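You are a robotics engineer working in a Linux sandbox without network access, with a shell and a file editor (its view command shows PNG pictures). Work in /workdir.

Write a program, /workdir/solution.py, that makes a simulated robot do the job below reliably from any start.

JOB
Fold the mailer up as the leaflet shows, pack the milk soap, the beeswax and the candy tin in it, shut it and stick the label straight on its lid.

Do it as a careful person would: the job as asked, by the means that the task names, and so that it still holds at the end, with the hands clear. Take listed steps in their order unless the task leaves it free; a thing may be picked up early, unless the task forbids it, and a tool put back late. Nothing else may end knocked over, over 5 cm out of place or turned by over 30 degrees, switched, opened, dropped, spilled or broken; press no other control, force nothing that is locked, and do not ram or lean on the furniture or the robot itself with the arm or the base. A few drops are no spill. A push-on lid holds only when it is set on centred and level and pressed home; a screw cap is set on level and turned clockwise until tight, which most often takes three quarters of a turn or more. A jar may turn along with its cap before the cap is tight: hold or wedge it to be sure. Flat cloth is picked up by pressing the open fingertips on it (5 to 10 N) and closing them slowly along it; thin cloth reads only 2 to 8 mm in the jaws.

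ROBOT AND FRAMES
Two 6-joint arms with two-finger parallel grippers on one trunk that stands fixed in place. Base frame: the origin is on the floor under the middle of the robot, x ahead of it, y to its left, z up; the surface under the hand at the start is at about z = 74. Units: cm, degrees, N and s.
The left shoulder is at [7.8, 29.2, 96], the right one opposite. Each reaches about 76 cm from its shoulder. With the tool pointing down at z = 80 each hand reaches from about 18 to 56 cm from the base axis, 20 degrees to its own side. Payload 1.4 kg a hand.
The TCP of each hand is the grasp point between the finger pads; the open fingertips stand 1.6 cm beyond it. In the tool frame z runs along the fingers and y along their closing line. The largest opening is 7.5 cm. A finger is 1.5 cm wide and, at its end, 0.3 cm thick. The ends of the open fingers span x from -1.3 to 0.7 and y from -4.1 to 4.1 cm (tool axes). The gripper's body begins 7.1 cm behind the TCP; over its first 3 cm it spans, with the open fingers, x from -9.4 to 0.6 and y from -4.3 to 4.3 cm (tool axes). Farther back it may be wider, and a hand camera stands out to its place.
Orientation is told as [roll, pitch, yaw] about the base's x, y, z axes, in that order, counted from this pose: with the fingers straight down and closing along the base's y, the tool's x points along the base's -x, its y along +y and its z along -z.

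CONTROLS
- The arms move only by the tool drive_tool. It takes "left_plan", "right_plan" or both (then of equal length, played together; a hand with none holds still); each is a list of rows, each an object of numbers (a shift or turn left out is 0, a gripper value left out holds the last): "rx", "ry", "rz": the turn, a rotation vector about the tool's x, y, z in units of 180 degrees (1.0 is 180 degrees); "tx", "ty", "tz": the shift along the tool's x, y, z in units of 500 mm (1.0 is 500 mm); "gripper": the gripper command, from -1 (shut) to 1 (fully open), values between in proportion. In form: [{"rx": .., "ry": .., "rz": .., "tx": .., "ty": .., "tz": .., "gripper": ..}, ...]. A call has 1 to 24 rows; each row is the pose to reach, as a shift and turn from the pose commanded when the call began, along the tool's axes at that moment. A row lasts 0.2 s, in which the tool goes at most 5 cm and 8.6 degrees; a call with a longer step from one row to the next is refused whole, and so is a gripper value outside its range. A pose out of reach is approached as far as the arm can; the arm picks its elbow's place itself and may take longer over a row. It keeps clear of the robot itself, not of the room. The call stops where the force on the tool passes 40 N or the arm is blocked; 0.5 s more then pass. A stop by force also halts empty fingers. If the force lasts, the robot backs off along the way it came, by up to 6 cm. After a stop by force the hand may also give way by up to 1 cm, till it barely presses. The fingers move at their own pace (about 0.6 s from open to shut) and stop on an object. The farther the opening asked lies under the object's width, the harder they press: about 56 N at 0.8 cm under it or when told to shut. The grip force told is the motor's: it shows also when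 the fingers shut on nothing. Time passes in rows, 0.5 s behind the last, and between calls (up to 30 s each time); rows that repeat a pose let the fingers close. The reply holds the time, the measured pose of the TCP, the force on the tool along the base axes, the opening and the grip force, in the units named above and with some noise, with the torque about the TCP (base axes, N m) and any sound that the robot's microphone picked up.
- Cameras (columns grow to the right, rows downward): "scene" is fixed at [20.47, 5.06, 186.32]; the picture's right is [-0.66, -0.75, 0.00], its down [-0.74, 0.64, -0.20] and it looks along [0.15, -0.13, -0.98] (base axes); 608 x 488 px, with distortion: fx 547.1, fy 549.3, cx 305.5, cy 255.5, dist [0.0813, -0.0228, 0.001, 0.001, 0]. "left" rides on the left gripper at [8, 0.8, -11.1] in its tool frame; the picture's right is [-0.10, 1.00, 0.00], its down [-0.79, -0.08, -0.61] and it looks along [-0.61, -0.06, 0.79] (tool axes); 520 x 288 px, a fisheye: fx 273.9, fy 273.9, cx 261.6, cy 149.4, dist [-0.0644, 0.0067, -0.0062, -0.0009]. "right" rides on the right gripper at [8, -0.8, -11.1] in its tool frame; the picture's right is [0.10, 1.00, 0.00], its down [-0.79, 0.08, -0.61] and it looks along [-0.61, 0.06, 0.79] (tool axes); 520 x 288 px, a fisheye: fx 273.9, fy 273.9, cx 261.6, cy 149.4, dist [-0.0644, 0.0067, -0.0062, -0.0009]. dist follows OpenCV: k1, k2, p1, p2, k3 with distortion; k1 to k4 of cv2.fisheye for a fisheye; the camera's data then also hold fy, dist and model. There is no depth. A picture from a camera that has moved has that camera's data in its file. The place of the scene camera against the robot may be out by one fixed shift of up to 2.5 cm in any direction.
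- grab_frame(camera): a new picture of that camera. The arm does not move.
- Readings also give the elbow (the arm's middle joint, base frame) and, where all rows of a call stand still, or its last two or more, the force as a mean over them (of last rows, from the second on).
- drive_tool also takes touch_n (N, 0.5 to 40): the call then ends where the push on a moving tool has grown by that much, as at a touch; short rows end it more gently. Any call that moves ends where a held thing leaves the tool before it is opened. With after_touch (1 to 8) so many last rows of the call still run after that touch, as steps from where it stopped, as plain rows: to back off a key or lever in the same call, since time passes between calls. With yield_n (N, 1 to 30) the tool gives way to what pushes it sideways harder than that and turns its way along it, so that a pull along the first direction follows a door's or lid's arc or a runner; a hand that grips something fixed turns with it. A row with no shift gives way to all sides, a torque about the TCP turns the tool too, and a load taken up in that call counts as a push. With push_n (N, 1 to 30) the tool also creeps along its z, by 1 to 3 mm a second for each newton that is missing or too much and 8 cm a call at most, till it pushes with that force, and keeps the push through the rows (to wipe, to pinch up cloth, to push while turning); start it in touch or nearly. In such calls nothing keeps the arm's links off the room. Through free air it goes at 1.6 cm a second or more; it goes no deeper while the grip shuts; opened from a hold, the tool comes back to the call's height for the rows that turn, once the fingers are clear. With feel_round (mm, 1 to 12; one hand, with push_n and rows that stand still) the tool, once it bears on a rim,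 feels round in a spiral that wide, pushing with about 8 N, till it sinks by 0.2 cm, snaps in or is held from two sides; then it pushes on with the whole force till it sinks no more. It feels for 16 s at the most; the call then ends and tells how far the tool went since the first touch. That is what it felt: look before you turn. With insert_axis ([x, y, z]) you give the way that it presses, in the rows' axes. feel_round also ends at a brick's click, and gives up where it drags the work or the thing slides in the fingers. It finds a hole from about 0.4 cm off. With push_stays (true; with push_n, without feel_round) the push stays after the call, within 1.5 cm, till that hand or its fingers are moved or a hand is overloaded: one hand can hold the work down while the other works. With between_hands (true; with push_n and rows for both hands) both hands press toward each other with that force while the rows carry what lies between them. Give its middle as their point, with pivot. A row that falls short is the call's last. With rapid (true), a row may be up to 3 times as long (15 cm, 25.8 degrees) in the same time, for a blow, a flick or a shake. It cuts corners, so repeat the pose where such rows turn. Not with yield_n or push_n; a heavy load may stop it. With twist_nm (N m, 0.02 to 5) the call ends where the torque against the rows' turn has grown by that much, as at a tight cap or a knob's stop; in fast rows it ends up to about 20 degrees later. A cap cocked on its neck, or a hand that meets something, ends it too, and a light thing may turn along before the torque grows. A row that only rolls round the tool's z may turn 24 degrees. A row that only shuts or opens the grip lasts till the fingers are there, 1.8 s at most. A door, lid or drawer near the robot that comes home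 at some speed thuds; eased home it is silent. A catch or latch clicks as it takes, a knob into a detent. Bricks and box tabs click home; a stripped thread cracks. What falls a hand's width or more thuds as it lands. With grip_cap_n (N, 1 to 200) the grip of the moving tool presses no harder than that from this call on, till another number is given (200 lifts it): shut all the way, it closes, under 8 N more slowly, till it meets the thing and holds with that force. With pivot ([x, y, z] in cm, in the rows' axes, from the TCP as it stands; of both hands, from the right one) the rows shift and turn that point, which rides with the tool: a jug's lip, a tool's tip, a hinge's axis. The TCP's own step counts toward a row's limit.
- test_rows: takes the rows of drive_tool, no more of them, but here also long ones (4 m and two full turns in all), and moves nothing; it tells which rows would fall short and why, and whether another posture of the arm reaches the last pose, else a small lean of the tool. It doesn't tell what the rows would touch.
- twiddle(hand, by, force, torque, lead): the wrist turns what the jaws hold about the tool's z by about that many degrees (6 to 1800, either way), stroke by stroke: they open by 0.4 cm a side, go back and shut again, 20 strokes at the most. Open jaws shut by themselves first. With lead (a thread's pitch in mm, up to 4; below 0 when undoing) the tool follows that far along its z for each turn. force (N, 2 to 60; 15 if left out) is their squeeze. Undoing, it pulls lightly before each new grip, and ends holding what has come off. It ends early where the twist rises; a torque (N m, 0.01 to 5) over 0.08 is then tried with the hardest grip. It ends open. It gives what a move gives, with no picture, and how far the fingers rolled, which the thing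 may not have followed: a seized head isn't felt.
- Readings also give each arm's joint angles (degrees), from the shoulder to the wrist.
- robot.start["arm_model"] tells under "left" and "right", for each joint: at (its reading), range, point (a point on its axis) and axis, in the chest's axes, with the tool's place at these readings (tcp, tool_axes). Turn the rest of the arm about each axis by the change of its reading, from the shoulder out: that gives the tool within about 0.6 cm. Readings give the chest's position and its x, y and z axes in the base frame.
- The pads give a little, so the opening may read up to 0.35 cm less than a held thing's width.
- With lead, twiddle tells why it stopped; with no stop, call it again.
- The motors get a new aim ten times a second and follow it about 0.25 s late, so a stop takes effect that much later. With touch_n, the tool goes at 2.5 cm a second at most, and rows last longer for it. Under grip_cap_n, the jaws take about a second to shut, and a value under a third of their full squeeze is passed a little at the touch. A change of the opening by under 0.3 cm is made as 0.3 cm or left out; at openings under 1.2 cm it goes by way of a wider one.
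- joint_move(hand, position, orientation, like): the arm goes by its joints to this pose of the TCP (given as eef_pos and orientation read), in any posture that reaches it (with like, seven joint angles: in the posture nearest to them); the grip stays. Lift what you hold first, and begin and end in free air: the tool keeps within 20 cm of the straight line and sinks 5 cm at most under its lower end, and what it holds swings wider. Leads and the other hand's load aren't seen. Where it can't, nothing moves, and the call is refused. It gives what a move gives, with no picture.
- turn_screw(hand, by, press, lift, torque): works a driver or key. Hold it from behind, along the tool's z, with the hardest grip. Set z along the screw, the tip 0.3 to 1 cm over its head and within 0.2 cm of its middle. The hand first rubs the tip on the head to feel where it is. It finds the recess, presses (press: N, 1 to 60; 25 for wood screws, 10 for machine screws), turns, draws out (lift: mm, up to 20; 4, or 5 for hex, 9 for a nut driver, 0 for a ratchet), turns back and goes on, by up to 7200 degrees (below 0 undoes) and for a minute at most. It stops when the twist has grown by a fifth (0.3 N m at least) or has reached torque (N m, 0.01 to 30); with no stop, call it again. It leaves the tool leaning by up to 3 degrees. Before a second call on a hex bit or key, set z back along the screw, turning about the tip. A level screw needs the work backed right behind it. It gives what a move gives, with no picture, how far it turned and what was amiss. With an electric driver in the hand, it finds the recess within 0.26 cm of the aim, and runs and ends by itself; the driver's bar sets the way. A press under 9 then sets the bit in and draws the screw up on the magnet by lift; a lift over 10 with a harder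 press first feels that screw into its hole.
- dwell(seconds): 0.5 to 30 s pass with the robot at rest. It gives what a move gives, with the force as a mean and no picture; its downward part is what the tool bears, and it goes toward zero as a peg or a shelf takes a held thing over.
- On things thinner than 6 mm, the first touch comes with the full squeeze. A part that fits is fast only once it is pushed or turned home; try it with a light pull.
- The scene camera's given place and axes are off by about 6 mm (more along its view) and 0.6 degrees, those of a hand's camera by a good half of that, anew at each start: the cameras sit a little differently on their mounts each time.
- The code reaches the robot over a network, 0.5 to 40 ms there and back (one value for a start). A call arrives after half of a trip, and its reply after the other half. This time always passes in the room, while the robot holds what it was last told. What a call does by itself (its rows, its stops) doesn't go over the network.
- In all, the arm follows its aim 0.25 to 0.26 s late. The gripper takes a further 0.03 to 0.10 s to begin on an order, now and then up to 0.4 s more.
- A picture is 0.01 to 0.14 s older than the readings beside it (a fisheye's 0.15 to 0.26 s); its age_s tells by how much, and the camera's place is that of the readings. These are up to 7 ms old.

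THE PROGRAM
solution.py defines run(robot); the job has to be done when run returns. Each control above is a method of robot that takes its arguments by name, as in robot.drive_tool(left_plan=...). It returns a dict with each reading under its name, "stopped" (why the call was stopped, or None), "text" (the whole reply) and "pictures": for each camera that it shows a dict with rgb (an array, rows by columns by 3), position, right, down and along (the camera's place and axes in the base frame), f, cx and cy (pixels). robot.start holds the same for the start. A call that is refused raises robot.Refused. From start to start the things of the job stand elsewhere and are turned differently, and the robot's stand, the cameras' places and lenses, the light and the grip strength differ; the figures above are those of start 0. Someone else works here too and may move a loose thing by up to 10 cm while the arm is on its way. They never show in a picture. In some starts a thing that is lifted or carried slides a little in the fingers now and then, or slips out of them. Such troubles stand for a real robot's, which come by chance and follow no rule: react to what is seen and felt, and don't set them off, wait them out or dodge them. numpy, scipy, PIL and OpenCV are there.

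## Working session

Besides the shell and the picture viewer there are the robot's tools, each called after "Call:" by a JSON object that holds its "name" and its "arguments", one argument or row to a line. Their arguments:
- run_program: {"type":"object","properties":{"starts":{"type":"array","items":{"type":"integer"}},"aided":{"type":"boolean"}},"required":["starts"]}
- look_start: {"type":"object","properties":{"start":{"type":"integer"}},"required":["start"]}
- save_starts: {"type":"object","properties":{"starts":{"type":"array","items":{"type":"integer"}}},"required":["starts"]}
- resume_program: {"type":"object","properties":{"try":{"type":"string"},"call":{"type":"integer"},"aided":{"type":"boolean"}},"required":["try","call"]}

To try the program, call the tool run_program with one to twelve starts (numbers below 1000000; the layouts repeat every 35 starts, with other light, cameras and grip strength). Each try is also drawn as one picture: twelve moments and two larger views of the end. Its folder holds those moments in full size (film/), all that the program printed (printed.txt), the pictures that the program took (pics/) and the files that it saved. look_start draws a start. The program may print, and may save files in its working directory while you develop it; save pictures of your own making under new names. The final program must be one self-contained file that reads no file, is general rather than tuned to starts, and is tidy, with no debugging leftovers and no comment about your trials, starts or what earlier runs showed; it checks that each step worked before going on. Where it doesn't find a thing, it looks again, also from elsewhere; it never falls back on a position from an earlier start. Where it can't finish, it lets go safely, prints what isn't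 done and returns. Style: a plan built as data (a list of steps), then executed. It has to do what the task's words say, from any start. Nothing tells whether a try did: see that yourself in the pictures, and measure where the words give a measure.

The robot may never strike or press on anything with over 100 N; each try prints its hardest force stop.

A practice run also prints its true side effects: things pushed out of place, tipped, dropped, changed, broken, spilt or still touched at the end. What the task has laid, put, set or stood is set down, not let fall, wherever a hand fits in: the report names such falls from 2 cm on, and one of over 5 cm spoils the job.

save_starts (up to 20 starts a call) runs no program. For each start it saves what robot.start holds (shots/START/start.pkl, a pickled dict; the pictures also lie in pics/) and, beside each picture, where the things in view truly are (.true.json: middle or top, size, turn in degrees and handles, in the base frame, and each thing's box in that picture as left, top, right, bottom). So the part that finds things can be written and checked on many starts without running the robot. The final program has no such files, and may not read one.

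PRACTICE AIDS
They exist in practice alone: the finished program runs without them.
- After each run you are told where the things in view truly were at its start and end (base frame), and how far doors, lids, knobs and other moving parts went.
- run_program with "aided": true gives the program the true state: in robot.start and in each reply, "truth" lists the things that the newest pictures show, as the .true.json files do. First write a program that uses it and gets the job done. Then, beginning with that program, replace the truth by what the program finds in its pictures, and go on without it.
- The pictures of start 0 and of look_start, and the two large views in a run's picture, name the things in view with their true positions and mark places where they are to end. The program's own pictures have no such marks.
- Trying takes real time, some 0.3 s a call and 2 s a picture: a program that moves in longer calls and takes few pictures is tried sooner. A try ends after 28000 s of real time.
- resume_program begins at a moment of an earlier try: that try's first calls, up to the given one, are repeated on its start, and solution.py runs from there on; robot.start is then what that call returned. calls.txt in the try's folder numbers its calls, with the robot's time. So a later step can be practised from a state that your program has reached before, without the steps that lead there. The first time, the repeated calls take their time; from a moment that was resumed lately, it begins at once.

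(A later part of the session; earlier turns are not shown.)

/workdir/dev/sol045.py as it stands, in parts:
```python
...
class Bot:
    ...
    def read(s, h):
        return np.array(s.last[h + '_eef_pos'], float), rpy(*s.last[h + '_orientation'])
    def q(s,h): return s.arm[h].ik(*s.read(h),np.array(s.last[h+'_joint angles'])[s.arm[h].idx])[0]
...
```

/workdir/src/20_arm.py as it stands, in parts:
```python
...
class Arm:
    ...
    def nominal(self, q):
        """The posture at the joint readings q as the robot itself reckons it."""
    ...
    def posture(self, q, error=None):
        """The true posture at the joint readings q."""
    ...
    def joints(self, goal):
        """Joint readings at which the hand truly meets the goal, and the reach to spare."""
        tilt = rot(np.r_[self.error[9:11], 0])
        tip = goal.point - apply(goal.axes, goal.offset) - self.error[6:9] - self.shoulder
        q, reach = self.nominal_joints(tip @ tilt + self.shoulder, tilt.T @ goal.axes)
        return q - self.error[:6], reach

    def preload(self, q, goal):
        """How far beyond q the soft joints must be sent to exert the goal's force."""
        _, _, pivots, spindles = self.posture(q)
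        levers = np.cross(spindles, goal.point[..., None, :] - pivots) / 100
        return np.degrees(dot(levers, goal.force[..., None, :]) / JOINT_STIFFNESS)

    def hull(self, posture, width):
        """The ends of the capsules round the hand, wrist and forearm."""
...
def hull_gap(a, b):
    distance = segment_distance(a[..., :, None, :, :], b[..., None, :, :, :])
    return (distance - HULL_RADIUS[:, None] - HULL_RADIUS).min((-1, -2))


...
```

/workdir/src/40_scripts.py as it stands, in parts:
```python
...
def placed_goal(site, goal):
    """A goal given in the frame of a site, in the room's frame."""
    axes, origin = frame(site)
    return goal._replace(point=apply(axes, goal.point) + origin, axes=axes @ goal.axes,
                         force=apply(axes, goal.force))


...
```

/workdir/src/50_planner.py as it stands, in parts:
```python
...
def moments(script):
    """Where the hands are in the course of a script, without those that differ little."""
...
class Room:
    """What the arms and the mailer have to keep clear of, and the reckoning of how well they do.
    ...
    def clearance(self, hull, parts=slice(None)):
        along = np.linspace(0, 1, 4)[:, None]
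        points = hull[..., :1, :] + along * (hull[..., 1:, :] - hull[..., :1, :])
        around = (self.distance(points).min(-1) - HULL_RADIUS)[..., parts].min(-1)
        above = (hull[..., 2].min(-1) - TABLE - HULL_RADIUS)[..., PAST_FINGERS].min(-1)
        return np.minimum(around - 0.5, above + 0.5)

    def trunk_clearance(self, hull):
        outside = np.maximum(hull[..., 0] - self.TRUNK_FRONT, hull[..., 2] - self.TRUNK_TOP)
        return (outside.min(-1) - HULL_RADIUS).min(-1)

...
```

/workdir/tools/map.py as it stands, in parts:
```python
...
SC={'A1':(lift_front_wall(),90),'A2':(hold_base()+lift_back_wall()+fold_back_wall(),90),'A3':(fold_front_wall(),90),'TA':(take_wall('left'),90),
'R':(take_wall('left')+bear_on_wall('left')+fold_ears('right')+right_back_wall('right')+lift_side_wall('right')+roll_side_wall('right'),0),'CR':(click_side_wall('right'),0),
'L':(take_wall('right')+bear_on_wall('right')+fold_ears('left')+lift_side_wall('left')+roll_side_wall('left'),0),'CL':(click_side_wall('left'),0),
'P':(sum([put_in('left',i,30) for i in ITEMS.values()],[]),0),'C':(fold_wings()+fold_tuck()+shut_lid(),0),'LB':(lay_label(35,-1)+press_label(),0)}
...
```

```bash
cd /workdir; cat src/30_mailer.py src/40_scripts.py
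```

```text
# ---------------------------------------------------------------- the things

CARD = 0.28
WALL_X, WALL_Y, EAR_Y, LID_HINGE, TUCK_HINGE, WING_Y = 5.65, 9.33, 9.0, 12.13, 23.12, 8.2
LID_TOP = 6.6
Panel = namedtuple('Panel', 'parent hinge axis outline')
Item = namedtuple('Item', 'length width height place')

# `place` is where along the mailer's y the item is set down and where it is then nudged to.
ITEMS = {'milk soap': Item(7.2, 4.6, 2.0, (-3.2, -4.8)),
         'candy tin': Item(4.9, 4.9, 1.8, (3.1, 4.7)),
         'beeswax': Item(7.8, 3.0, 1.7, (0.0, 0.0))}
LABEL_SIZE = (9.0, 6.0)
FEEDER_SIZE, FEEDER_BEHIND_LABEL = np.array([12.0, 12.0, 7.5]), 3.8


def cut_panels():
    """The panels of the flat blank, each hinged on its parent."""
    def mirrored(half):
        return half + [(x, -y) for x, y in half[::-1]]

    base = mirrored([(WALL_X, WALL_Y), (-WALL_X, WALL_Y)])
    panels = {
        'base': Panel(None, (0, 0), (0, 0), base),
        'front': Panel('base', (-WALL_X, 0), (0, 1), mirrored(
            [(-WALL_X, 9.1), (-12.1, 9.1), (-12.1, 1.1), (-11.2, 0.5)])),
        'back': Panel('base', (WALL_X, 0), (0, -1), mirrored([(LID_HINGE, 9.1), (WALL_X, 9.1)])),
        'lid': Panel('back', (LID_HINGE, 0), (0, -1), mirrored(
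            [(TUCK_HINGE, WING_Y), (LID_HINGE, 8.3)])),
        'tuck': Panel('lid', (TUCK_HINGE, 0), (0, -1), mirrored(
            [(29, 5.8), (28.85, 6.55), (28.45, 7.2), (27.8, 7.6), (27, 7.75), (TUCK_HINGE, 7.75)]))}
    ear = [(5.95, EAR_Y), (11.8, EAR_Y), (11.8, 11.9), (10.45, 14.3), (6.3, 14.3), (5.95, 13.95)]
    wing = [(12.45, WING_Y), (22.4, WING_Y), (20.5, 13.85), (17.2, 13.85), (15.6, 13),
            (14.2, 11.75), (13, 10.1)]
    inner = [(5.35, 16.52), (5.15, 22.8), (4.15, 22.8), (4.1, 23.05), (1.9, 23.05), (1.85, 22.8)]
    for side, s in SIGN.items():
        def across(half):
            return half + [(-x, y) for x, y in half[::-1]]

        for name, parent, outline in (
                ('front ear', 'front', [(-x, y) for x, y in ear]), ('back ear', 'back', ear),
                ('outer', 'base', across([(5.75, WALL_Y), (5.75, 15.83)])),
                ('top', side + ' outer', across([(5.35, 15.83), (5.35, 16.52)])),
                ('inner', side + ' top', across(inner)), ('wing', 'lid', wing)):
            panels[f'{side} {name}'] = Panel(parent, (0, s * outline[0][1]), (s, 0),
                                             [(x, s * y) for x, y in outline])
    return panels


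PANELS = cut_panels()
HINGES = np.array([(*panel.hinge, 0) for panel in PANELS.values()], float)
HINGE_AXES = np.array([(*panel.axis, 0) for panel in PANELS.values()], float)


def fold_panels(angles):
    """Each panel's turn and shift from the flat blank when the creases stand at these angles."""
    turns = rot(HINGE_AXES * [[angles.get(name, 0.0)] for name in PANELS])
    placed = {None: (np.eye(3), UP * CARD / 2)}
    for (name, panel), turn, hinge in zip(PANELS.items(), turns, HINGES):
        axes, shift = placed[panel.parent]
        placed[name] = axes @ turn, shift + axes @ (hinge - turn @ hinge)
    return placed


def on_panel(name, angles, x, y, z=0.0):
    axes, shift = fold_panels(angles)[name]
    return axes @ [x, y, z] + shift


def trace_outline(outline, spacing):
    """Points along a closed outline, with its direction there and whether they are corners."""
    corners = np.c_[outline, np.zeros(len(outline))]
    points, tangents, starts = [], [], []
    for a, b in zip(corners, np.roll(corners, -1, 0)):
        count = max(1, round(norm(b - a) / spacing))
        points += list(np.linspace(a, b, count, endpoint=False))
        tangents += count * [unit(b - a)]
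        starts += [True] + (count - 1) * [False]
    return np.array(points), np.array(tangents), np.array(starts)


def surface_points(angles, spacing=2.0):
    """Points along the rims and across the faces of the mailer."""
    placed, points = fold_panels(angles), []
    for name, panel in PANELS.items():
        rim = trace_outline(panel.outline, spacing)[0]
        face = np.r_[rim, (rim[::2] + rim.mean(0)) / 2, [rim.mean(0)]]
        points.append(face @ placed[name][0].T + placed[name][1])
    return np.concatenate(points)


def side_folded(side):
    return {f'{side} {name}': 90 for name in ('front ear', 'back ear', 'outer', 'top', 'inner')}


# The creases' angles at each stage of the leaflet.
FLAT = {}
WALLS_UP = {'front': 85, 'back': 83}
RIGHT_ROLLED = {'front': 90, 'back': 88, **side_folded('right')}
OPEN_BOX = {**RIGHT_ROLLED, 'back': 90, **side_folded('left')}
SHUT_BOX = {**OPEN_BOX, 'lid': 90, 'tuck': 90, 'left wing': 90, 'right wing': 90}


# ---------------------------------------------------------------- scripts

# The entries of a script:
Move = namedtuple('Move', 'goals step turn hold options')   # straight through the hands' goals
Travel = namedtuple('Travel', 'hand goal')                  # by a free path; no goal: to rest
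Scoop = namedtuple('Scoop', 'hand ahead bite roll undo')    # repeated till the edge is caught
Wait = namedtuple('Wait', 'seconds')
Folded = namedtuple('Folded', 'angles')                     # where the creases should now stand
Look = namedtuple('Look', 'cameras')                        # find the mailer anew
Holding = namedtuple('Holding', 'hand least most')          # the opening must lie in this range


def both(goals, step=4.0, turn=6.5, hold=0, **options):
    return Move(goals, step, turn, hold, options)


def move(hand, *goals, **how):
    return both({hand: list(goals)}, **how)


def shifted(goal, shift):
    return goal._replace(point=goal.point + shift)


def pushing(goal, force):
    return goal._replace(force=np.array(force, float))


def placed_goal(site, goal):
    """A goal given in the frame of a site, in the room's frame."""
    axes, origin = frame(site)
    return goal._replace(point=apply(axes, goal.point) + origin, axes=axes @ goal.axes,
                         force=apply(axes, goal.force))


def pointing(point, along, camera_side, width=0.0, force=ZERO):
    z = unit(along)
    x = unit(camera_side - dot(camera_side, z)[..., None] * z)
    axes = np.stack([x, np.cross(z, x), z], -1)
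    return Goal(np.array(point, float), axes, width, np.array(force, float), ZERO)


def leaning(point, toward, tilt, width=0.0, force=ZERO):
    """Fingers down and tilted so that they point toward a bearing, the camera trailing."""
    c, s = cos_sin(np.asarray(tilt, float)[..., None])
    return pointing(point, s * heading(toward) - c * UP, -heading(toward), width, force)


def stance(origin, ahead, near):
    """Goals for a hand that works along `ahead` (u), with its camera on the `near` side (v).
    `tilt` lays the hand back against u and `lean` toward v; `finger` picks the leading (1) or
    trailing (-1) pad as the contact and `corner` a point along its end."""
    origin, basis = np.array([*origin, 0.0]), np.c_[ahead, near, UP]
    handedness = round(np.linalg.det(basis))
    upright = np.array([[0, 1, 0], [1, 0, 0], [0, 0, -1.0]])

    def goal(u, v, z, tilt=0, lean=0, yaw=0, spin=0, width=0.0, force=ZERO, finger=0, corner=0):
        axes = rot(yaw * UP) @ rot(-tilt * Y) @ rot(-lean * X) @ rot(spin * UP) @ upright
        return Goal(origin + basis @ [u, v, z], basis @ axes * [1, handedness, 1], width,
                    basis @ force, np.array([corner, finger * width / 2 * handedness, 0]))
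    return goal


def side_stance(hand, y=WALL_Y):
    return stance((0, SIGN[hand] * y), -SIGN[hand] * Y, -X)


def press(hand, goal, force, height):
    """Come down on a point from a height and bear on it."""
    return [move(hand, shifted(goal, UP * height), shifted(goal, UP)),
            move(hand, goal, pushing(goal, force), step=0.4)]


def scoop(hand, at, length, v):
    """Get a finger under a flat panel whose edge lies at u = -length: its pad lifts the edge by
    friction, and the hand then rolls back about a corner of the pad till the edge slides up it."""
    def pad(u, z, force=ZERO, pose=(7, 0, 8)):
        return at(u - length, v - 0.7, z, *pose, width=3.8, force=force, finger=-1, corner=-0.7)

    down, push = (0, 0, -4), (5, 0, 0.3)
    bite = [move(hand, pad(-1.2, 3), pad(-1.2, 1.2)),
            move(hand, pad(-1.2, 0), pad(-1.2, 0, down), pad(0.1, 0, down), pad(0.1, 0, (5, 0, -4)),
                 pad(0.1, 0, push), pad(0.2, 1.3, push), step=0.4)]
    roll = move(hand, pad(0.2, 1.3, push, (38, 23, -2)), turn=5)
    ahead = pad(1, 0).point - pad(0, 0).point
    return [Travel(hand, pad(-1.2, 4)), Scoop(hand, ahead, bite, roll, move(hand, pad(-2, 3))),
            move(hand, at(1.5 - length, v, 1.2, 48, 10, width=3.8, finger=-1), step=0.6)]


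def arc(at, v, radius, tilts, **pose):
    """Goals behind a wall that is hinged at u = 0 and stands at some angle."""
    def goal(angle, push=0.0):
        c, s = cos_sin(angle)
        return at(-radius * c - 0.45 * s, v, radius * s - 0.45 * c + CARD / 2,
                  np.interp(angle, *tilts), force=(push * s, 0, push * c), **pose)
    return goal


def swing(hand, behind, start, end, push):
    angles = np.linspace(start, end, 9)[1:]
    return move(hand, behind(start), *[behind(a, push) for a in angles], step=1.2, hold=2)


def ease_off(hand, behind, start, end):
    return move(hand, *[behind(a) for a in np.linspace(start, end, 6)], step=2)


def crease(hand, behind, start):
    """Fold a wall far over and hold it there, so that it springs back to about upright."""
    return [swing(hand, behind, start, 131, 5.5),
            move(hand, behind(140, 10.5), behind(148, 13), step=1.2, hold=2), Wait(6),
            ease_off(hand, behind, 148, 75)]


# For the front and back walls the mailer lies across the robot, its lid to the left.
AT_FRONT, AT_BACK = stance((-WALL_X, 0), X, Y), stance((WALL_X, 0), -X, Y)
FROM_FRONT, FROM_BACK = stance((0, 0), X, Y), stance((0, 0), -X, Y)


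def lift_front_wall():
    far = FROM_BACK(-10, 3, CARD, 30, spin=90, width=7.5)
    near = FROM_BACK(-1, 3, CARD, 35, spin=90, width=7.5)
    behind = arc(AT_FRONT, 3, 4.9, ([0, 60], [48, 42]), width=3.8, finger=-1)
    return [Travel('left', shifted(far, 4 * UP)), *press('left', far, (-2, 0, -16), 4),
            *scoop('right', AT_FRONT, 6.45, 3),
            move('left', far, shifted(far, 2 * UP), step=1), *press('left', near, (-2, 0, -22), 2),
            swing('right', behind, 15, 58, 5), ease_off('right', behind, 58, 20),
            move('right', *[AT_FRONT(u, 3, z, 48, width=3.8, finger=-1)
                            for u, z in ((-9, 2), (-10, 6))]),
            move('left', near, shifted(near, 5 * UP)), Folded({'front': 25})]


def hold_base():
    goal = FROM_FRONT(-2.5, 0, CARD, 54)
    return [Travel('right', shifted(goal, 6 * UP)), *press('right', goal, (1, 0, -22), 6)]


def lift_back_wall():
    """Raise the back wall by the far end of the lid till a finger fits behind it."""
    def under_tuck(angle, push=0.0):
        sag = min(1, angle / 20)
        x, _, z = on_panel('tuck', {'back': angle, 'lid': 14 * sag, 'tuck': 4 * sag}, 26.3, 0, -0.4)
        c, s = cos_sin(angle + 16)
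        return AT_BACK(WALL_X - x, 0, z, np.interp(angle, [0, 100], [48, 25]), width=4.5,
                       finger=-1, force=(push * s, 0, push * c))

    return [*scoop('left', AT_BACK, 23.35, 0),
            move('left', *[under_tuck(a, 1.3) for a in np.linspace(5, 110, 12)], step=2.5, hold=2),
            move('left', *[under_tuck(a) for a in np.linspace(95, 48, 4)],
                 AT_BACK(-20, 0, 21, 40, width=4.5, finger=-1), AT_BACK(-22, 0, 12, 60)),
            Folded({'back': 50})]


def fold_back_wall():
    behind = arc(AT_BACK, 0, 5.3, ([40, 90, 135, 160], [62, 50, 25, 15]))
    return [Travel('left', AT_BACK(-15, 0, 7, 62)), move('left', AT_BACK(-12, 0, 6, 62)),
            *crease('left', behind, 32),
            move('left', AT_BACK(-9, 0, 6, 45), AT_BACK(-16, 0, 12, 35)), Folded({'back': 83}),
            move('right', *[FROM_FRONT(u, 0, z, 54) for u, z in
                            ((-2.5, 0.3), (-2.5, 1), (-6, 6), (-14, 7))], step=2.5)]


def fold_front_wall():
    inside = FROM_BACK(-2, 0, CARD, 1)
    behind = arc(AT_FRONT, 0, 5.2, ([30, 130], [55, 48]))
    return [Travel('left', FROM_BACK(3, 0, 9, 3)), move('left', FROM_BACK(3, 0, 3, 3)),
            *press('left', inside, (-2, 0, -20), 2),
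            Travel('right', AT_FRONT(-9, 0, 4, 55)), move('right', AT_FRONT(-8, 0, 1, 55)),
            *crease('right', behind, 12), move('right', AT_FRONT(-10, 0, 9, 45)),
            Folded({'front': 85}), move('left', inside, shifted(inside, 2 * UP),
                                        FROM_BACK(1, 0, 10, 3))]


# From here on the mailer faces the robot, and one hand holds it by the front wall.
def wall_grip(hand, z=3.8, width=0.0):
    return stance((-WALL_X, 0), X, SIGN[hand] * Y)(0, 4, z, 0, 28, width=width)


def take_wall(hand):
    return [Travel(hand, wall_grip(hand, 10, 4)), move(hand, wall_grip(hand, width=4)),
            move(hand, wall_grip(hand), hold=3, grip_cap_n=200), Holding(hand, 0.08, 0.8)]


def bear_on_wall(hand):
    return [move(hand, wall_grip(hand), pushing(wall_grip(hand), -18 * UP), step=0.5)]


def leave_wall(hand):
    return [move(hand, wall_grip(hand)), move(hand, wall_grip(hand, width=3), hold=2),
            move(hand, wall_grip(hand, 10, 3))]


def fold_ears(hand):
    at, script = side_stance(hand, EAR_Y), []
    for k, name, poses in ((-1, 'back', ([50, 50, 38], [0, 18, 36], [0, -8, -18])),
                           (1, 'front', ([50, 50, 48], [0, 0, 10], [0, 0, 0]))):
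        def behind(angle, push=0.0, radius=4.2):
            c, s = cos_sin(angle)
            normal = np.array([s, -k * c, 0])
            point = np.array([-radius * c, k * (5.75 - radius * s), 3.3]) - 0.6 * normal
            return at(*point, *[np.interp(angle, [0, 90, 155], p) for p in poses],
                      force=push * normal)

        script += [Travel(hand, at(-11, k * 11, 4, 48)), move(hand, behind(-62)),
                   move(hand, *[behind(a, 2.5) for a in np.linspace(-45, 155, 12)],
                        step=1.5, hold=12),
                   move(hand, behind(120), behind(75), behind(65, radius=7), step=2.5),
                   Folded({f'{hand} {name} ear': 85})]
    return script


def right_back_wall(hand):
    """Folding the ears knocks the back wall outward; push it upright again."""
    at = side_stance(hand, EAR_Y)
    return [Folded({'back': 68}), Travel(hand, at(-6, -14.5, 7, 50)),
            move(hand, at(2, -14.5, 7, 50)),
            move(hand, at(2, -8, 5.5, 52), at(2, -6, 5.5, 52, force=(0, 2.5, 0)), step=1.5, hold=3),
            move(hand, at(2, -8.5, 5.5, 52), at(-8, -9, 7, 52)), Folded({'back': 87})]


def lift_side_wall(hand):
    at = side_stance(hand)
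    behind = arc(at, 1, 10.5, ([0, 100], [48, 30]), lean=22, width=4.5, finger=-1)
    return [*scoop(hand, at, 13.47, 1.5), swing(hand, behind, 8, 100, 1.8),
            ease_off(hand, behind, 100, 35),
            move(hand, at(-13, 1, 8, 45, 22, width=4.5, finger=-1),
                 at(-17, 1, 7, 58, 22, width=3)), Folded({hand + ' outer': 45})]


def roll_side_wall(hand):
    """The leading finger rolls the inner wall over while the trailing one backs the outer wall."""
    at = side_stance(hand)
    behind = arc(at, 1, 10.5, ([0, 100], [58, 58]), lean=22, width=3, finger=1)
    script = [Travel(hand, at(-16, 1, 6.5, 58, 22, width=3)),
              move(hand, at(-12, 1, 4, 58, 22, width=3, finger=1)),
              swing(hand, behind, 25, 90, 1.8)]
    for angle, tilt, width in ((25, 58, 7.4), (45, 54, 7.4), (70, 46, 7.4), (90, 38, 7.4),
                               (115, 28, 6.2), (135, 18, 4.8), (155, 8, 3.2), (180, 0, 0)):
        c, s = cos_sin(angle)
        push = 3 * min(1, (180 - angle) / 60)
        goal = at(0.3 + 4.6 * s - 0.2 * c if width else 0.35, 1, 6.6 + 4.6 * c, tilt, 26,
                  width=width, finger=1, force=(push * c, 0, -push * s))
        script.append(move(hand, goal, step=1.2, hold=2))
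    return script + [move(hand, goal._replace(width=3), hold=2),
                     move(hand, at(0.35, 4, 10, 0, 26, width=3)), Folded(side_folded(hand))]


def click_side_wall(hand):
    top = side_stance(hand)(0.35, 0.5, 6.9, 0, 8, spin=90)
    return [Travel(hand, shifted(top, 3 * UP)), *press(hand, top, -14 * UP, 3),
            move(hand, pushing(top, -24 * UP), hold=3), move(hand, top, shifted(top, 3 * UP))]


def item_grip(y, z, width=0.0, x=0.35, lean=30):
    """An item held over the open box, its length along the mailer's x."""
    return leaning([x, y, z], 0, lean, width)


def put_in(hand, item, lean):
    y, nudged = item.place

    def at(y, z, width=0.0, x=0.35):
        return item_grip(y, z, width, x, lean)

    script = [move(hand, at(y, 9.6, x=-1), at(y, 8), step=3), move(hand, at(y, 3), step=1.5),
              Holding(hand, item.width - 0.7, item.width + 0.5),
              move(hand, at(y, 1.05), step=0.6, hold=2),
              move(hand, at(y, 1, item.width + 0.7), hold=3),
              move(hand, at(y, 3.3, item.width + 0.7), step=1.2)]
    end = at(y, 9.5, item.width + 0.7, -1)
    if nudged != y:
        side, half = np.sign(y), item.width / 2
        beside, touching = y - side * (half + 1.5), nudged - side * (half + 0.35)
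        end = at(beside, 9.5, x=-1)
        script += [move(hand, at(y, 3.4), at(beside, 3.4), hold=1),
                   move(hand, at(beside, 1.1), at(touching, 1.1), at(beside, 1.3), step=0.7)]
    return script + [move(hand, end)]


def wing_grip(hand, wing, lid, width=0.0, out=0.0, reach=3.9):
    axes, shift = fold_panels({'back': 89, 'lid': lid + 1, hand + ' wing': wing})[hand + ' wing']
    c, s = cos_sin(35)
    along = np.array([-c, -SIGN[hand] * s, 0])
    point = np.array([LID_HINGE + 6.3, SIGN[hand] * (WING_Y + reach), 0]) - out * along
    return pointing(axes @ point + shift, axes @ along, axes @ [-s, SIGN[hand] * c, 0], width)


def fold_wings():
    """Pinch both wings, twist them in and lower the lid by them till they are inside the walls."""
    def wings(*poses, **how):
        return both({hand: [wing_grip(hand, *pose) for pose in poses] for hand in HANDS}, **how)

    return [*[Travel(hand, wing_grip(hand, 0, -4, 3.5, reach=9.5)) for hand in HANDS],
            wings((0, -4, 3.5), step=1.2), wings((0, -4), hold=3, grip_cap_n=200),
            *[Holding(hand, 0.08, 0.8) for hand in HANDS],
            wings((15, -4), (30, -4), (45, -2), turn=5, hold=1),
            wings((60, 1), (75, 5), (88, 10), (97, 16), turn=5, hold=1),
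            wings((97, 24), (96, 30), turn=5, hold=1), wings((94, 36), (92, 42), turn=5, hold=1),
            Folded({'lid': 39, 'left wing': 90, 'right wing': 90})]


def leave_wing(hand):
    return [move(hand, wing_grip(hand, 92, 42, 1.4), hold=2),
            move(hand, wing_grip(hand, 92, 42, 1.4, 4.5), step=1.5)]


def straddle(lid, tuck, radius, push=0.0, lean=10, tilt=25, above=0.0, y=0.0, width=None):
    """The right hand astride the lid's front crease, its nearer pad on the tuck flap."""
    angles = {'back': 90, 'lid': lid, 'tuck': tuck}
    point = on_panel('tuck', angles, TUCK_HINGE + radius, y, -CARD / 2 - above)
    if width is None and tuck <= 52:
        width = 6.0
    elif width is None:
        normal = np.array([np.cos(np.radians(lid)), 0, np.sin(np.radians(lid))])
        depth = normal @ (on_panel('lid', angles, 20, 0, -CARD / 2) - point)
        width = float(np.clip(depth / np.cos(np.radians(lid - lean)), 0, 7.5))
    c, s = cos_sin(lid + tuck)
    axes = rot(-lean * Y) @ rot(tilt * X) @ np.array([[0, -1, 0], [-1, 0, 0], [0, 0, -1.0]])
    return Goal(point, axes, width, -push * np.array([c, 0, s]), Y * width / 2)


def lid_stop(x, y, z, push=0.0, toward=35, pitch=27):
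    """The left fingertip on the left wall, where it bars the wing and holds the box down."""
    c, s = cos_sin(pitch)
    return pointing([x, y, z], c * heading(-toward) - s * UP, heading(-90 - toward), 0.0,
                    -push * UP)


def fold_tuck():
    """The right hand keeps the lid down while the left one becomes its stop, then folds the flap."""
    def hover(above, y):
        return straddle(42, 0, 5, tilt=45, above=above, y=y, width=2)

    def folding(lid, tuck, radius, push):
        return straddle(lid, tuck, radius, push, np.interp(tuck, [80, 124], [10, 20]),
                        np.interp(tuck, [0, 60], [40, 25]))

    script = [*leave_wing('right'),
              move('right', shifted(wing_grip('right', 92, 42, 1.4, 4.5), -8 * Y),
                   hover(2, -12), hover(2, -2)), move('right', hover(0.5, -2), step=1),
              *leave_wing('left'), move('left', lid_stop(-6, 12.5, 9.5, toward=40)),
              move('left', lid_stop(-5.6, 9, 8.2), lid_stop(-4.3, 7.2, 7.5),
                   lid_stop(-3.5, 6.9, 6.4), lid_stop(-3.5, 6.9, 6.4, 12), step=0.6),
              move('right', folding(42, 0, 5.1, 1), folding(46, 8, 5.1, 3.5), step=0.7, hold=1)]
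    return script + [move('right', folding(46, *stage), step=0.7, hold=1) for stage in (
        (22, 5.1, 5.5), (36, 5.1, 6), (50, 5, 6.5), (65, 4.9, 6.5), (80, 4.7, 6), (95, 4.5, 5),
        (112, 4.2, 4))]


def shut_lid():
    """With flap and lid between the fingers, lower the flap into the box and press the lid home."""
    def lowering(lid, tuck, push):
        goal = straddle(lid, tuck, 4, lean=max(20, lid + tuck / 2 - 92))
        return pushing(goal, -push * UP)

    def on_lid(lid, width, lean, push):
        point = on_panel('lid', {'back': 90, 'lid': lid}, LID_HINGE + 8.2, 0, -CARD / 2)
        return Goal(point, straddle(lid, 0, 0, lean=lean).axes, width, -push * UP, -Y * width / 2)

    lowered = [(50, 122), (55, 122), (60, 120), (64, 118)]
    pressed = [(65, 5.1, 18, 3), (68, 6, 8, 3.5), (74, 7.4, 0, 4), (82, 7.4, 0, 5), (90, 7.4, 0, 6),
               (90, 7.4, 0, 14)]
    return [move('right', lowering(46, 122, 2), hold=1),
            move('left', lid_stop(-3.6, 6.9, 6.4), lid_stop(-4.6, 7.6, 7.3),
                 lid_stop(-5.4, 9.8, 8.2), lid_stop(-4, 16, 10, 0, 30, 35), step=1),
            *[move('right', lowering(*stage, 3.5), step=0.6, hold=1) for stage in lowered],
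            *[move('right', on_lid(*stage), step=0.6, hold=2) for stage in pressed],
            move('right', on_lid(90, 7.4, 0, 0), shifted(on_lid(90, 7.4, 0, 0), 4 * UP)),
            Folded(SHUT_BOX)]


def label_grip(x, z, pitch, camera_side, width=0.0, back=0.0):
    """Fingers above and below the near end of a label that lies along x."""
    c, s = cos_sin(pitch)
    along = c * X - s * UP
    return pointing(np.array([x, 0, z]) - back * along, along, camera_side * Y, width)


def peel_label(pitch, camera_side, pull):
    """In the frame of the label on its feeder."""
    def grip(x=0.0, z=0.0, width=0.0, back=0.0):
        return label_grip(x - 3, FEEDER_SIZE[2] + z, pitch, camera_side, width, back)

    return [Travel('right', grip(0, 2, 3, 6)),
            move('right', grip(0, 0, 3, 3), grip(width=3), step=1, hold=1),
            move('right', grip(), hold=4, grip_cap_n=200),
            move('right', grip(-0.5, 0.5), grip(-1.5, 1), grip(-1.5 - 0.3 * pull, 2.5),
                 grip(-1.5 - pull, 5), grip(-1.5 - pull, 9), step=1)]


def dab(x, y, z=0.0, width=0.0):
    return leaning([x, y, LID_TOP + z], -90, 36, width)


def lay_label(pitch, camera_side):
    """Set the label's far end on the lid, lay it down, hold it there and slide the fingers off."""
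    def grip(x, z, width=0.0):
        return label_grip(x, LID_TOP + z, pitch, camera_side, width)

    c, s = cos_sin(pitch + 7)
    x, z = 4.3 - 7.7 * c, 7.7 * s
    upward = np.array([np.sin(np.radians(pitch)), 0, np.cos(np.radians(pitch))])
    opened = shifted(grip(-2.9, 1, 1.3), 0.6 * upward)
    return [Travel('right', grip(x, z + 3)),
            move('right', grip(x, z), grip(x, z - 1.2), grip(-2.4, 2.2), grip(-2.9, 1),
                 step=0.7, hold=1),
            Travel('left', dab(3, 0, 3)), *press('left', dab(3, 0), -6 * UP, 3),
            move('right', opened, hold=3), move('right', shifted(opened, -4.5 * X), step=0.6),
            move('right', shifted(opened, 4 * UP - 6 * X)), Travel('right', None),
            move('left', dab(3, 0), dab(3, 0, 2))]


def press_label():
    script = [Travel('left', dab(2, 0, 2.5, 3.4))]
    for x, y in product((2, -2), (-2.2, 0, 2.2)):
        on, over = dab(x, y, 0, 3.4), dab(x, y, 1.3, 3.4)
        script.append(move('left', over, on, pushing(on, -10 * UP), on, over, step=0.8))
    return script + [move('left', dab(-2, 2.2, 4, 3.4))]
```

```bash
cd /workdir; cat src/50_planner.py tools/lib.py tools/map.py
```

```text
# ---------------------------------------------------------------- rehearsing and placing

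def stack(goals):
    return Goal(*map(np.array, zip(*goals)))


def interpolate(starts, goals, step, turn):
    """Tracks of equal length from each hand's start through its goals."""
    tracks, starts = {hand: [] for hand in goals}, dict(starts)
    for ends in zip(*goals.values()):
        legs, count = [], 1
        for hand, b in zip(goals, ends):
            a, starts[hand] = starts[hand], b
            if a.width == b.width:
                a = a._replace(point=a.point + a.axes @ (b.offset - a.offset), offset=b.offset)
            spin = turn_between(a.axes, b.axes)
            count = max(count, norm(b.point - a.point) / step, norm(spin) / turn,
                        norm(b.force - a.force) / 4, abs(b.width - a.width) / 2)
            legs.append((hand, a, b, spin))
        for f in np.linspace(0, 1, int(np.ceil(count - 1e-6)) + 1)[1:]:
            for hand, a, b, spin in legs:
                mixed = Goal(*[p + f * (q - p) for p, q in zip(a, b)])
                tracks[hand].append(mixed._replace(axes=a.axes @ rot(f * spin)))
    return tracks


def moments(script):
    """Where the hands are in the course of a script, without those that differ little."""
    now, kept = {}, []

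    def note():
        last = kept[-1] if kept else {}
        if now and (set(now) != set(last) or any(
                norm(g.point - last[h].point) + norm(turn_between(g.axes, last[h].axes)) / 4
                + norm(g.force - last[h].force) / 2 > 2 for h, g in now.items())):
            kept.append(dict(now))

    for entry in script:
        if isinstance(entry, Travel):
            now[entry.hand] = entry.goal
            now = {hand: goal for hand, goal in now.items() if goal}
            note()
        moves = entry.bite + [entry.roll] if isinstance(entry, Scoop) else [entry]
        for goals in [m.goals for m in moves if isinstance(m, Move)]:
            tracks = interpolate({h: now.get(h, goals[h][0]) for h in goals}, goals, 2, 8)
            for row in zip(*tracks.values()):
                now.update(zip(tracks, row))
                note()
    return kept


def block_distance(points, site, size):
    """Distance of points from a block that stands on the table."""
    axes, origin = frame(site)
    local = (points - origin) @ axes - UP * size[2] / 2
    return norm(np.maximum(abs(local) - np.divide(size, 2), 0))


class Room:
    """What the arms and the mailer have to keep clear of, and the reckoning of how well they do.
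    Every `slack` is a margin in about cm: below zero the thing cannot be done."""
    TRUNK_FRONT, TRUNK_TOP = 16.6, 86.0

    def __init__(self):
        self.arms = {hand: Arm(hand) for hand in HANDS}
        self.near, self.far, self.right, self.left = 0.0, np.inf, -np.inf, np.inf
        self.label = None

    def distance(self, points):
        """Distance of points from the feeder and from whatever stands round the work area."""
        x, y = points[..., 0], points[..., 1]
        distance = np.minimum(self.far - x, np.minimum(y - self.right + 8, self.left + 8 - y))
        if self.label is None:
            return distance
        feeder = self.label + np.r_[heading(self.label[2])[:2] * (FEEDER_BEHIND_LABEL - 1.2), 0]
        return np.minimum(distance, block_distance(points, feeder, FEEDER_SIZE + 2.4 * X))

    def clearance(self, hull, parts=slice(None)):
        along = np.linspace(0, 1, 4)[:, None]
        points = hull[..., :1, :] + along * (hull[..., 1:, :] - hull[..., :1, :])
        around = (self.distance(points).min(-1) - HULL_RADIUS)[..., parts].min(-1)
        above = (hull[..., 2].min(-1) - TABLE - HULL_RADIUS)[..., PAST_FINGERS].min(-1)
        return np.minimum(around - 0.5, above + 0.5)

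    def trunk_clearance(self, hull):
        outside = np.maximum(hull[..., 0] - self.TRUNK_FRONT, hull[..., 2] - self.TRUNK_TOP)
        return (outside.min(-1) - HULL_RADIUS).min(-1)

    def hand_slack(self, hand, goal, parts=slice(None)):
        """The slack of one arm at goals in the room's frame, and its true and commanded hulls."""
        arm = self.arms[hand]
        q, reach = arm.joints(goal)
        sent = q + arm.preload(q, goal)
        true, told = arm.hull(arm.posture(q), goal.width), arm.hull(arm.nominal(sent), goal.width)
        bent = (np.minimum(q, sent)[..., 2] - FOREARM_KINK - 12) / 6
        off_table = goal.point[..., 0] - self.near - 0.5 + 5 * np.maximum(
            goal.point[..., 2] - TABLE - 1, 0)
        slacks = [reach + 0.5, bent, (joint_slack(sent) - 1) / 3, (joint_slack(q) - 1) / 3,
                  self.clearance(true, parts), self.trunk_clearance(told), off_table]
        return np.min(np.broadcast_arrays(*slacks), 0), true, told

    def slack(self, rows, sites, parts=slice(None)):
        """The slack of a script's moments with its frame at each of the sites."""
        sites = np.atleast_2d(np.asarray(sites, float))
        if len(sites) > 100:
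            return np.concatenate([self.slack(rows, some, parts)
                                   for some in np.array_split(sites, len(sites) // 60)])
        slack, hulls = np.full(len(sites), np.inf), []
        for hand in HANDS:
            present = [row for row in rows if hand in row]
            if present:
                goals = placed_goal(sites[:, None], stack([row[hand] for row in present]))
                own, true, told = self.hand_slack(hand, goals, parts)
                shared = [len(row) == 2 for row in present]
                slack = np.minimum(slack, own.min(1))
                hulls.append((true[:, shared], told[:, shared]))
        alive = slack > -1
        if len(hulls) == 2 and hulls[0][0].size and alive.any():
            for left, right in zip(*hulls):
                gap = hull_gap(left[alive], right[alive]).min(1)
                slack[alive] = np.minimum(slack[alive], gap + 0.3)
        return slack

    def mailer_slack(self, angles, sites):
        """How well the mailer stands on the table at the sites, clear of the things round it."""
        points = at_site(sites, surface_points(angles, 4.0))
        base = at_site(sites, np.c_[PANELS['base'].outline, np.zeros(4)])
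        return np.minimum(self.distance(points).min(-1) - 0.7, base[..., 0].min(-1) - self.near)


import pickle,glob,json,sys,time,os
for _f in sorted(glob.glob('/workdir/src/[0-9]*.py')): exec(compile(open(_f).read(),_f,'exec'))
np.set_printoptions(precision=2,suppress=True,linewidth=200)
EDGE=dict(enumerate([20.5,15,26.5,30,18,15.5,20.5,19.5,25.5,15.5,17.5,20.5,29,21,19,15.5,34.5,16,19.5,30.5,25,30,25.5,20.5,28.5,14.5,35.5,19.5,18.5,31,30,29.5,29.5,14,25]))
RIGHT=dict(enumerate([-70,-70,-57,-66,-65,-60,-62,-66,-61,-72,-60,-66,-54,-56,-65,-63,-55,-62,-57,-61,-57,-71,-62,-60,-75,-72,-65,-60,-63,-76,-76,-75,-58,-55,-60]))
def truth(s):
    T={}
    for c in ['scene','left','right']:
        for t in json.load(open(f'/workdir/shots/{s}/pics/000_{c}.true.json'))['things']: T[t['name']]=t
    return T
def start(s): return pickle.load(open(f'/workdir/shots/{s}/start.pkl','rb'))
def tsite(t,d=90): return np.array([*t['centre'][:2],wrap(t['yaw']+d)])
def troom(s):
    r=Room(); r.near=EDGE[s]; r.far=r.near+48; r.right=RIGHT[s]; r.left=r.right+130; r.label=tsite(truth(s)['label']); return r
exec(open('/workdir/tools/lib.py').read())
SC={'A1':(lift_front_wall(),90),'A2':(hold_base()+lift_back_wall()+fold_back_wall(),90),'A3':(fold_front_wall(),90),'TA':(take_wall('left'),90),
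'R':(take_wall('left')+bear_on_wall('left')+fold_ears('right')+right_back_wall('right')+lift_side_wall('right')+roll_side_wall('right'),0),'CR':(click_side_wall('right'),0),
'L':(take_wall('right')+bear_on_wall('right')+fold_ears('left')+lift_side_wall('left')+roll_side_wall('left'),0),'CL':(click_side_wall('left'),0),
'P':(sum([put_in('left',i,30) for i in ITEMS.values()],[]),0),'C':(fold_wings()+fold_tuck()+shut_lid(),0),'LB':(lay_label(35,-1)+press_label(),0)}
if __name__=='__main__':
  r=Room(); xs=np.arange(58,29,-2); ys=np.arange(26,-15,-2)
  for k in sys.argv[1:]:
    sc,a=SC[k]; rows=moments(sc); t=time.time(); das=(-30,-15,0,15)
    S=[r.slack(rows,[(x,y,a+da) for x in xs for y in ys]).reshape(len(xs),-1) for da in das]; print(k,len(rows),'rows %.1fs'%(time.time()-t),'y 26..-14, da',das)
    for i,x in enumerate(xs): print(x,' | '.join(''.join('.' if v<-1 else '-' if v<0 else str(min(9,int(v*4))) for v in s[i]) for s in S))
```

```bash
cd /workdir; cat > tools/why.py <<'EOF'
exec(open('/workdir/tools/map.py').read().split("if __name__")[0])
def why(r,rows,site,top=6,thr=0.5):
    out=[]
    for i,row in enumerate(rows):
        H={}
        for h,g in row.items():
            G=placed_goal(np.array(site,float),g); arm=r.arms[h]; q,reach=arm.joints(G); sent=q+arm.preload(q,G)
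            true,told=arm.hull(arm.posture(q),G.width),arm.hull(arm.nominal(sent),G.width); H[h]=(true,told)
            js=np.minimum(sent-JOINT_RANGE[0],JOINT_RANGE[1]-sent); js=np.minimum(js,np.minimum(q-JOINT_RANGE[0],JOINT_RANGE[1]-q))
            d={'reach':reach+.5,'bent':(min(q[2],sent[2])-FOREARM_KINK-12)/6,'j%d(%.0f)'%(js.argmin()+1,sent[js.argmin()]):(js.min()-1)/3,'clear':r.clearance(true),'trunk':r.trunk_clearance(told)}
            k=min(d,key=d.get)
            if d[k]<thr: out.append((i,h[0],k,round(float(d[k]),1),np.round(g.point,1)))
        if len(H)==2:
            gap=min(hull_gap(a,b) for a,b in zip(*H.values()))+.3
            if gap<thr: out.append((i,'gap','',round(float(gap),1),np.round(row['left'].point,1),np.round(row['right'].point,1)))
    return out
def show(r,rows,site,thr=.3):
    o=why(r,rows,site,thr=thr); groups=[]
    for e in o:
        key=(e[1],e[2][:2])
        g=next((g for g in groups if g['k']==key and e[0]-g['b']<=2),None)
        if g: g['b']=e[0]; g['w']=min(g['w'],e,key=lambda e:e[3])
        else: groups.append(dict(k=key,a=e[0],b=e[0],w=e))
    print(site,len(rows))
    for g in groups: print('   ',g['a'],g['b'],*g['w'][1:])
if __name__=='__main__':
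    rows=moments(SC[sys.argv[1]][0])
    for s in sys.argv[2:]: show(Room(),rows,eval(s))
EOF
python3 tools/why.py A2 38,0,90 46,0,90 50,5,90 46,10,90 46,5,105;  python3 tools/why.py A3 38,0,90 46,0,90 50,5,90 46,10,90; python3 tools/why.py R 40,5,0 46,5,0 50,10,0 36,5,0 46,10,-15
```

```text
(38, 0, 90) 101
(46, 0, 90) 101
    36 41 l bent -2.0 [ 0.4  0.  19.9]
    55 56 l j4(89) -0.6 [25.6  0.  21. ]
    60 60 l j4(88) -0.3 [27.6  0.  12. ]
(50, 5, 90) 101
    28 34 l j4(95) -2.7 [ 7.2  0.  20.6]
    35 37 l bent -2.0 [ 2.1  0.  20.4]
    38 39 l reach -2.4 [-4.4  0.  18.1]
    40 42 l bent -2.0 [-1.   0.  19.4]
    43 47 l j4(95) -2.8 [ 8.   0.  20.4]
    51 61 l j4(114) -8.9 [27.6  0.  12. ]
(46, 10, 90) 101
    52 61 l j4(120) -11.2 [27.6  0.  12. ]
(46, 5, 105) 101
    100 100 r bent -0.6 [-14.   0.   7.]
(38, 0, 90) 36
(46, 0, 90) 36
    0 2 l bent -2.0 [-3.  0.  9.]
    18 18 gap  0.1 [2.  0.  0.3] [-2.6  0.   4.4]
    22 22 gap  -0.3 [2.  0.  0.3] [-1.5  0.   3.3]
    34 35 l bent -2.0 [0.2 0.  6.9]
(50, 5, 90) 36
    0 0 l reach -2.6 [-3.  0.  9.]
    1 35 l bent -2.0 [-3.  0.  5.]
    18 18 gap  -0.2 [2.  0.  0.3] [-2.6  0.   4.4]
    22 22 gap  -0.6 [2.  0.  0.3] [-1.5  0.   3.3]
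(46, 10, 90) 36
    22 22 gap  -0.1 [2.  0.  0.3] [-1.5  0.   3.3]
(40, 5, 0) 111
(46, 5, 0) 111
    5 10 r bent -2.0 [ 11. -20.   4.]
    47 49 r reach -4.6 [14.5 -7.   7. ]
    50 50 r bent -2.0 [11.2 -7.   6.2]
(50, 10, 0) 111
    5 11 r reach -4.8 [ 11. -20.   4.]
    12 12 r bent -2.0 [  7.  -13.1   3.3]
    47 56 r reach -9.3 [14.5 -7.   7. ]
    52 52 r bent -2.0 [ 6.  -7.   5.5]
(36, 5, 0) 111
    28 34 r trunk -1.8 [-10.7 -18.1   3.9]
(46, 10, -15) 111
```

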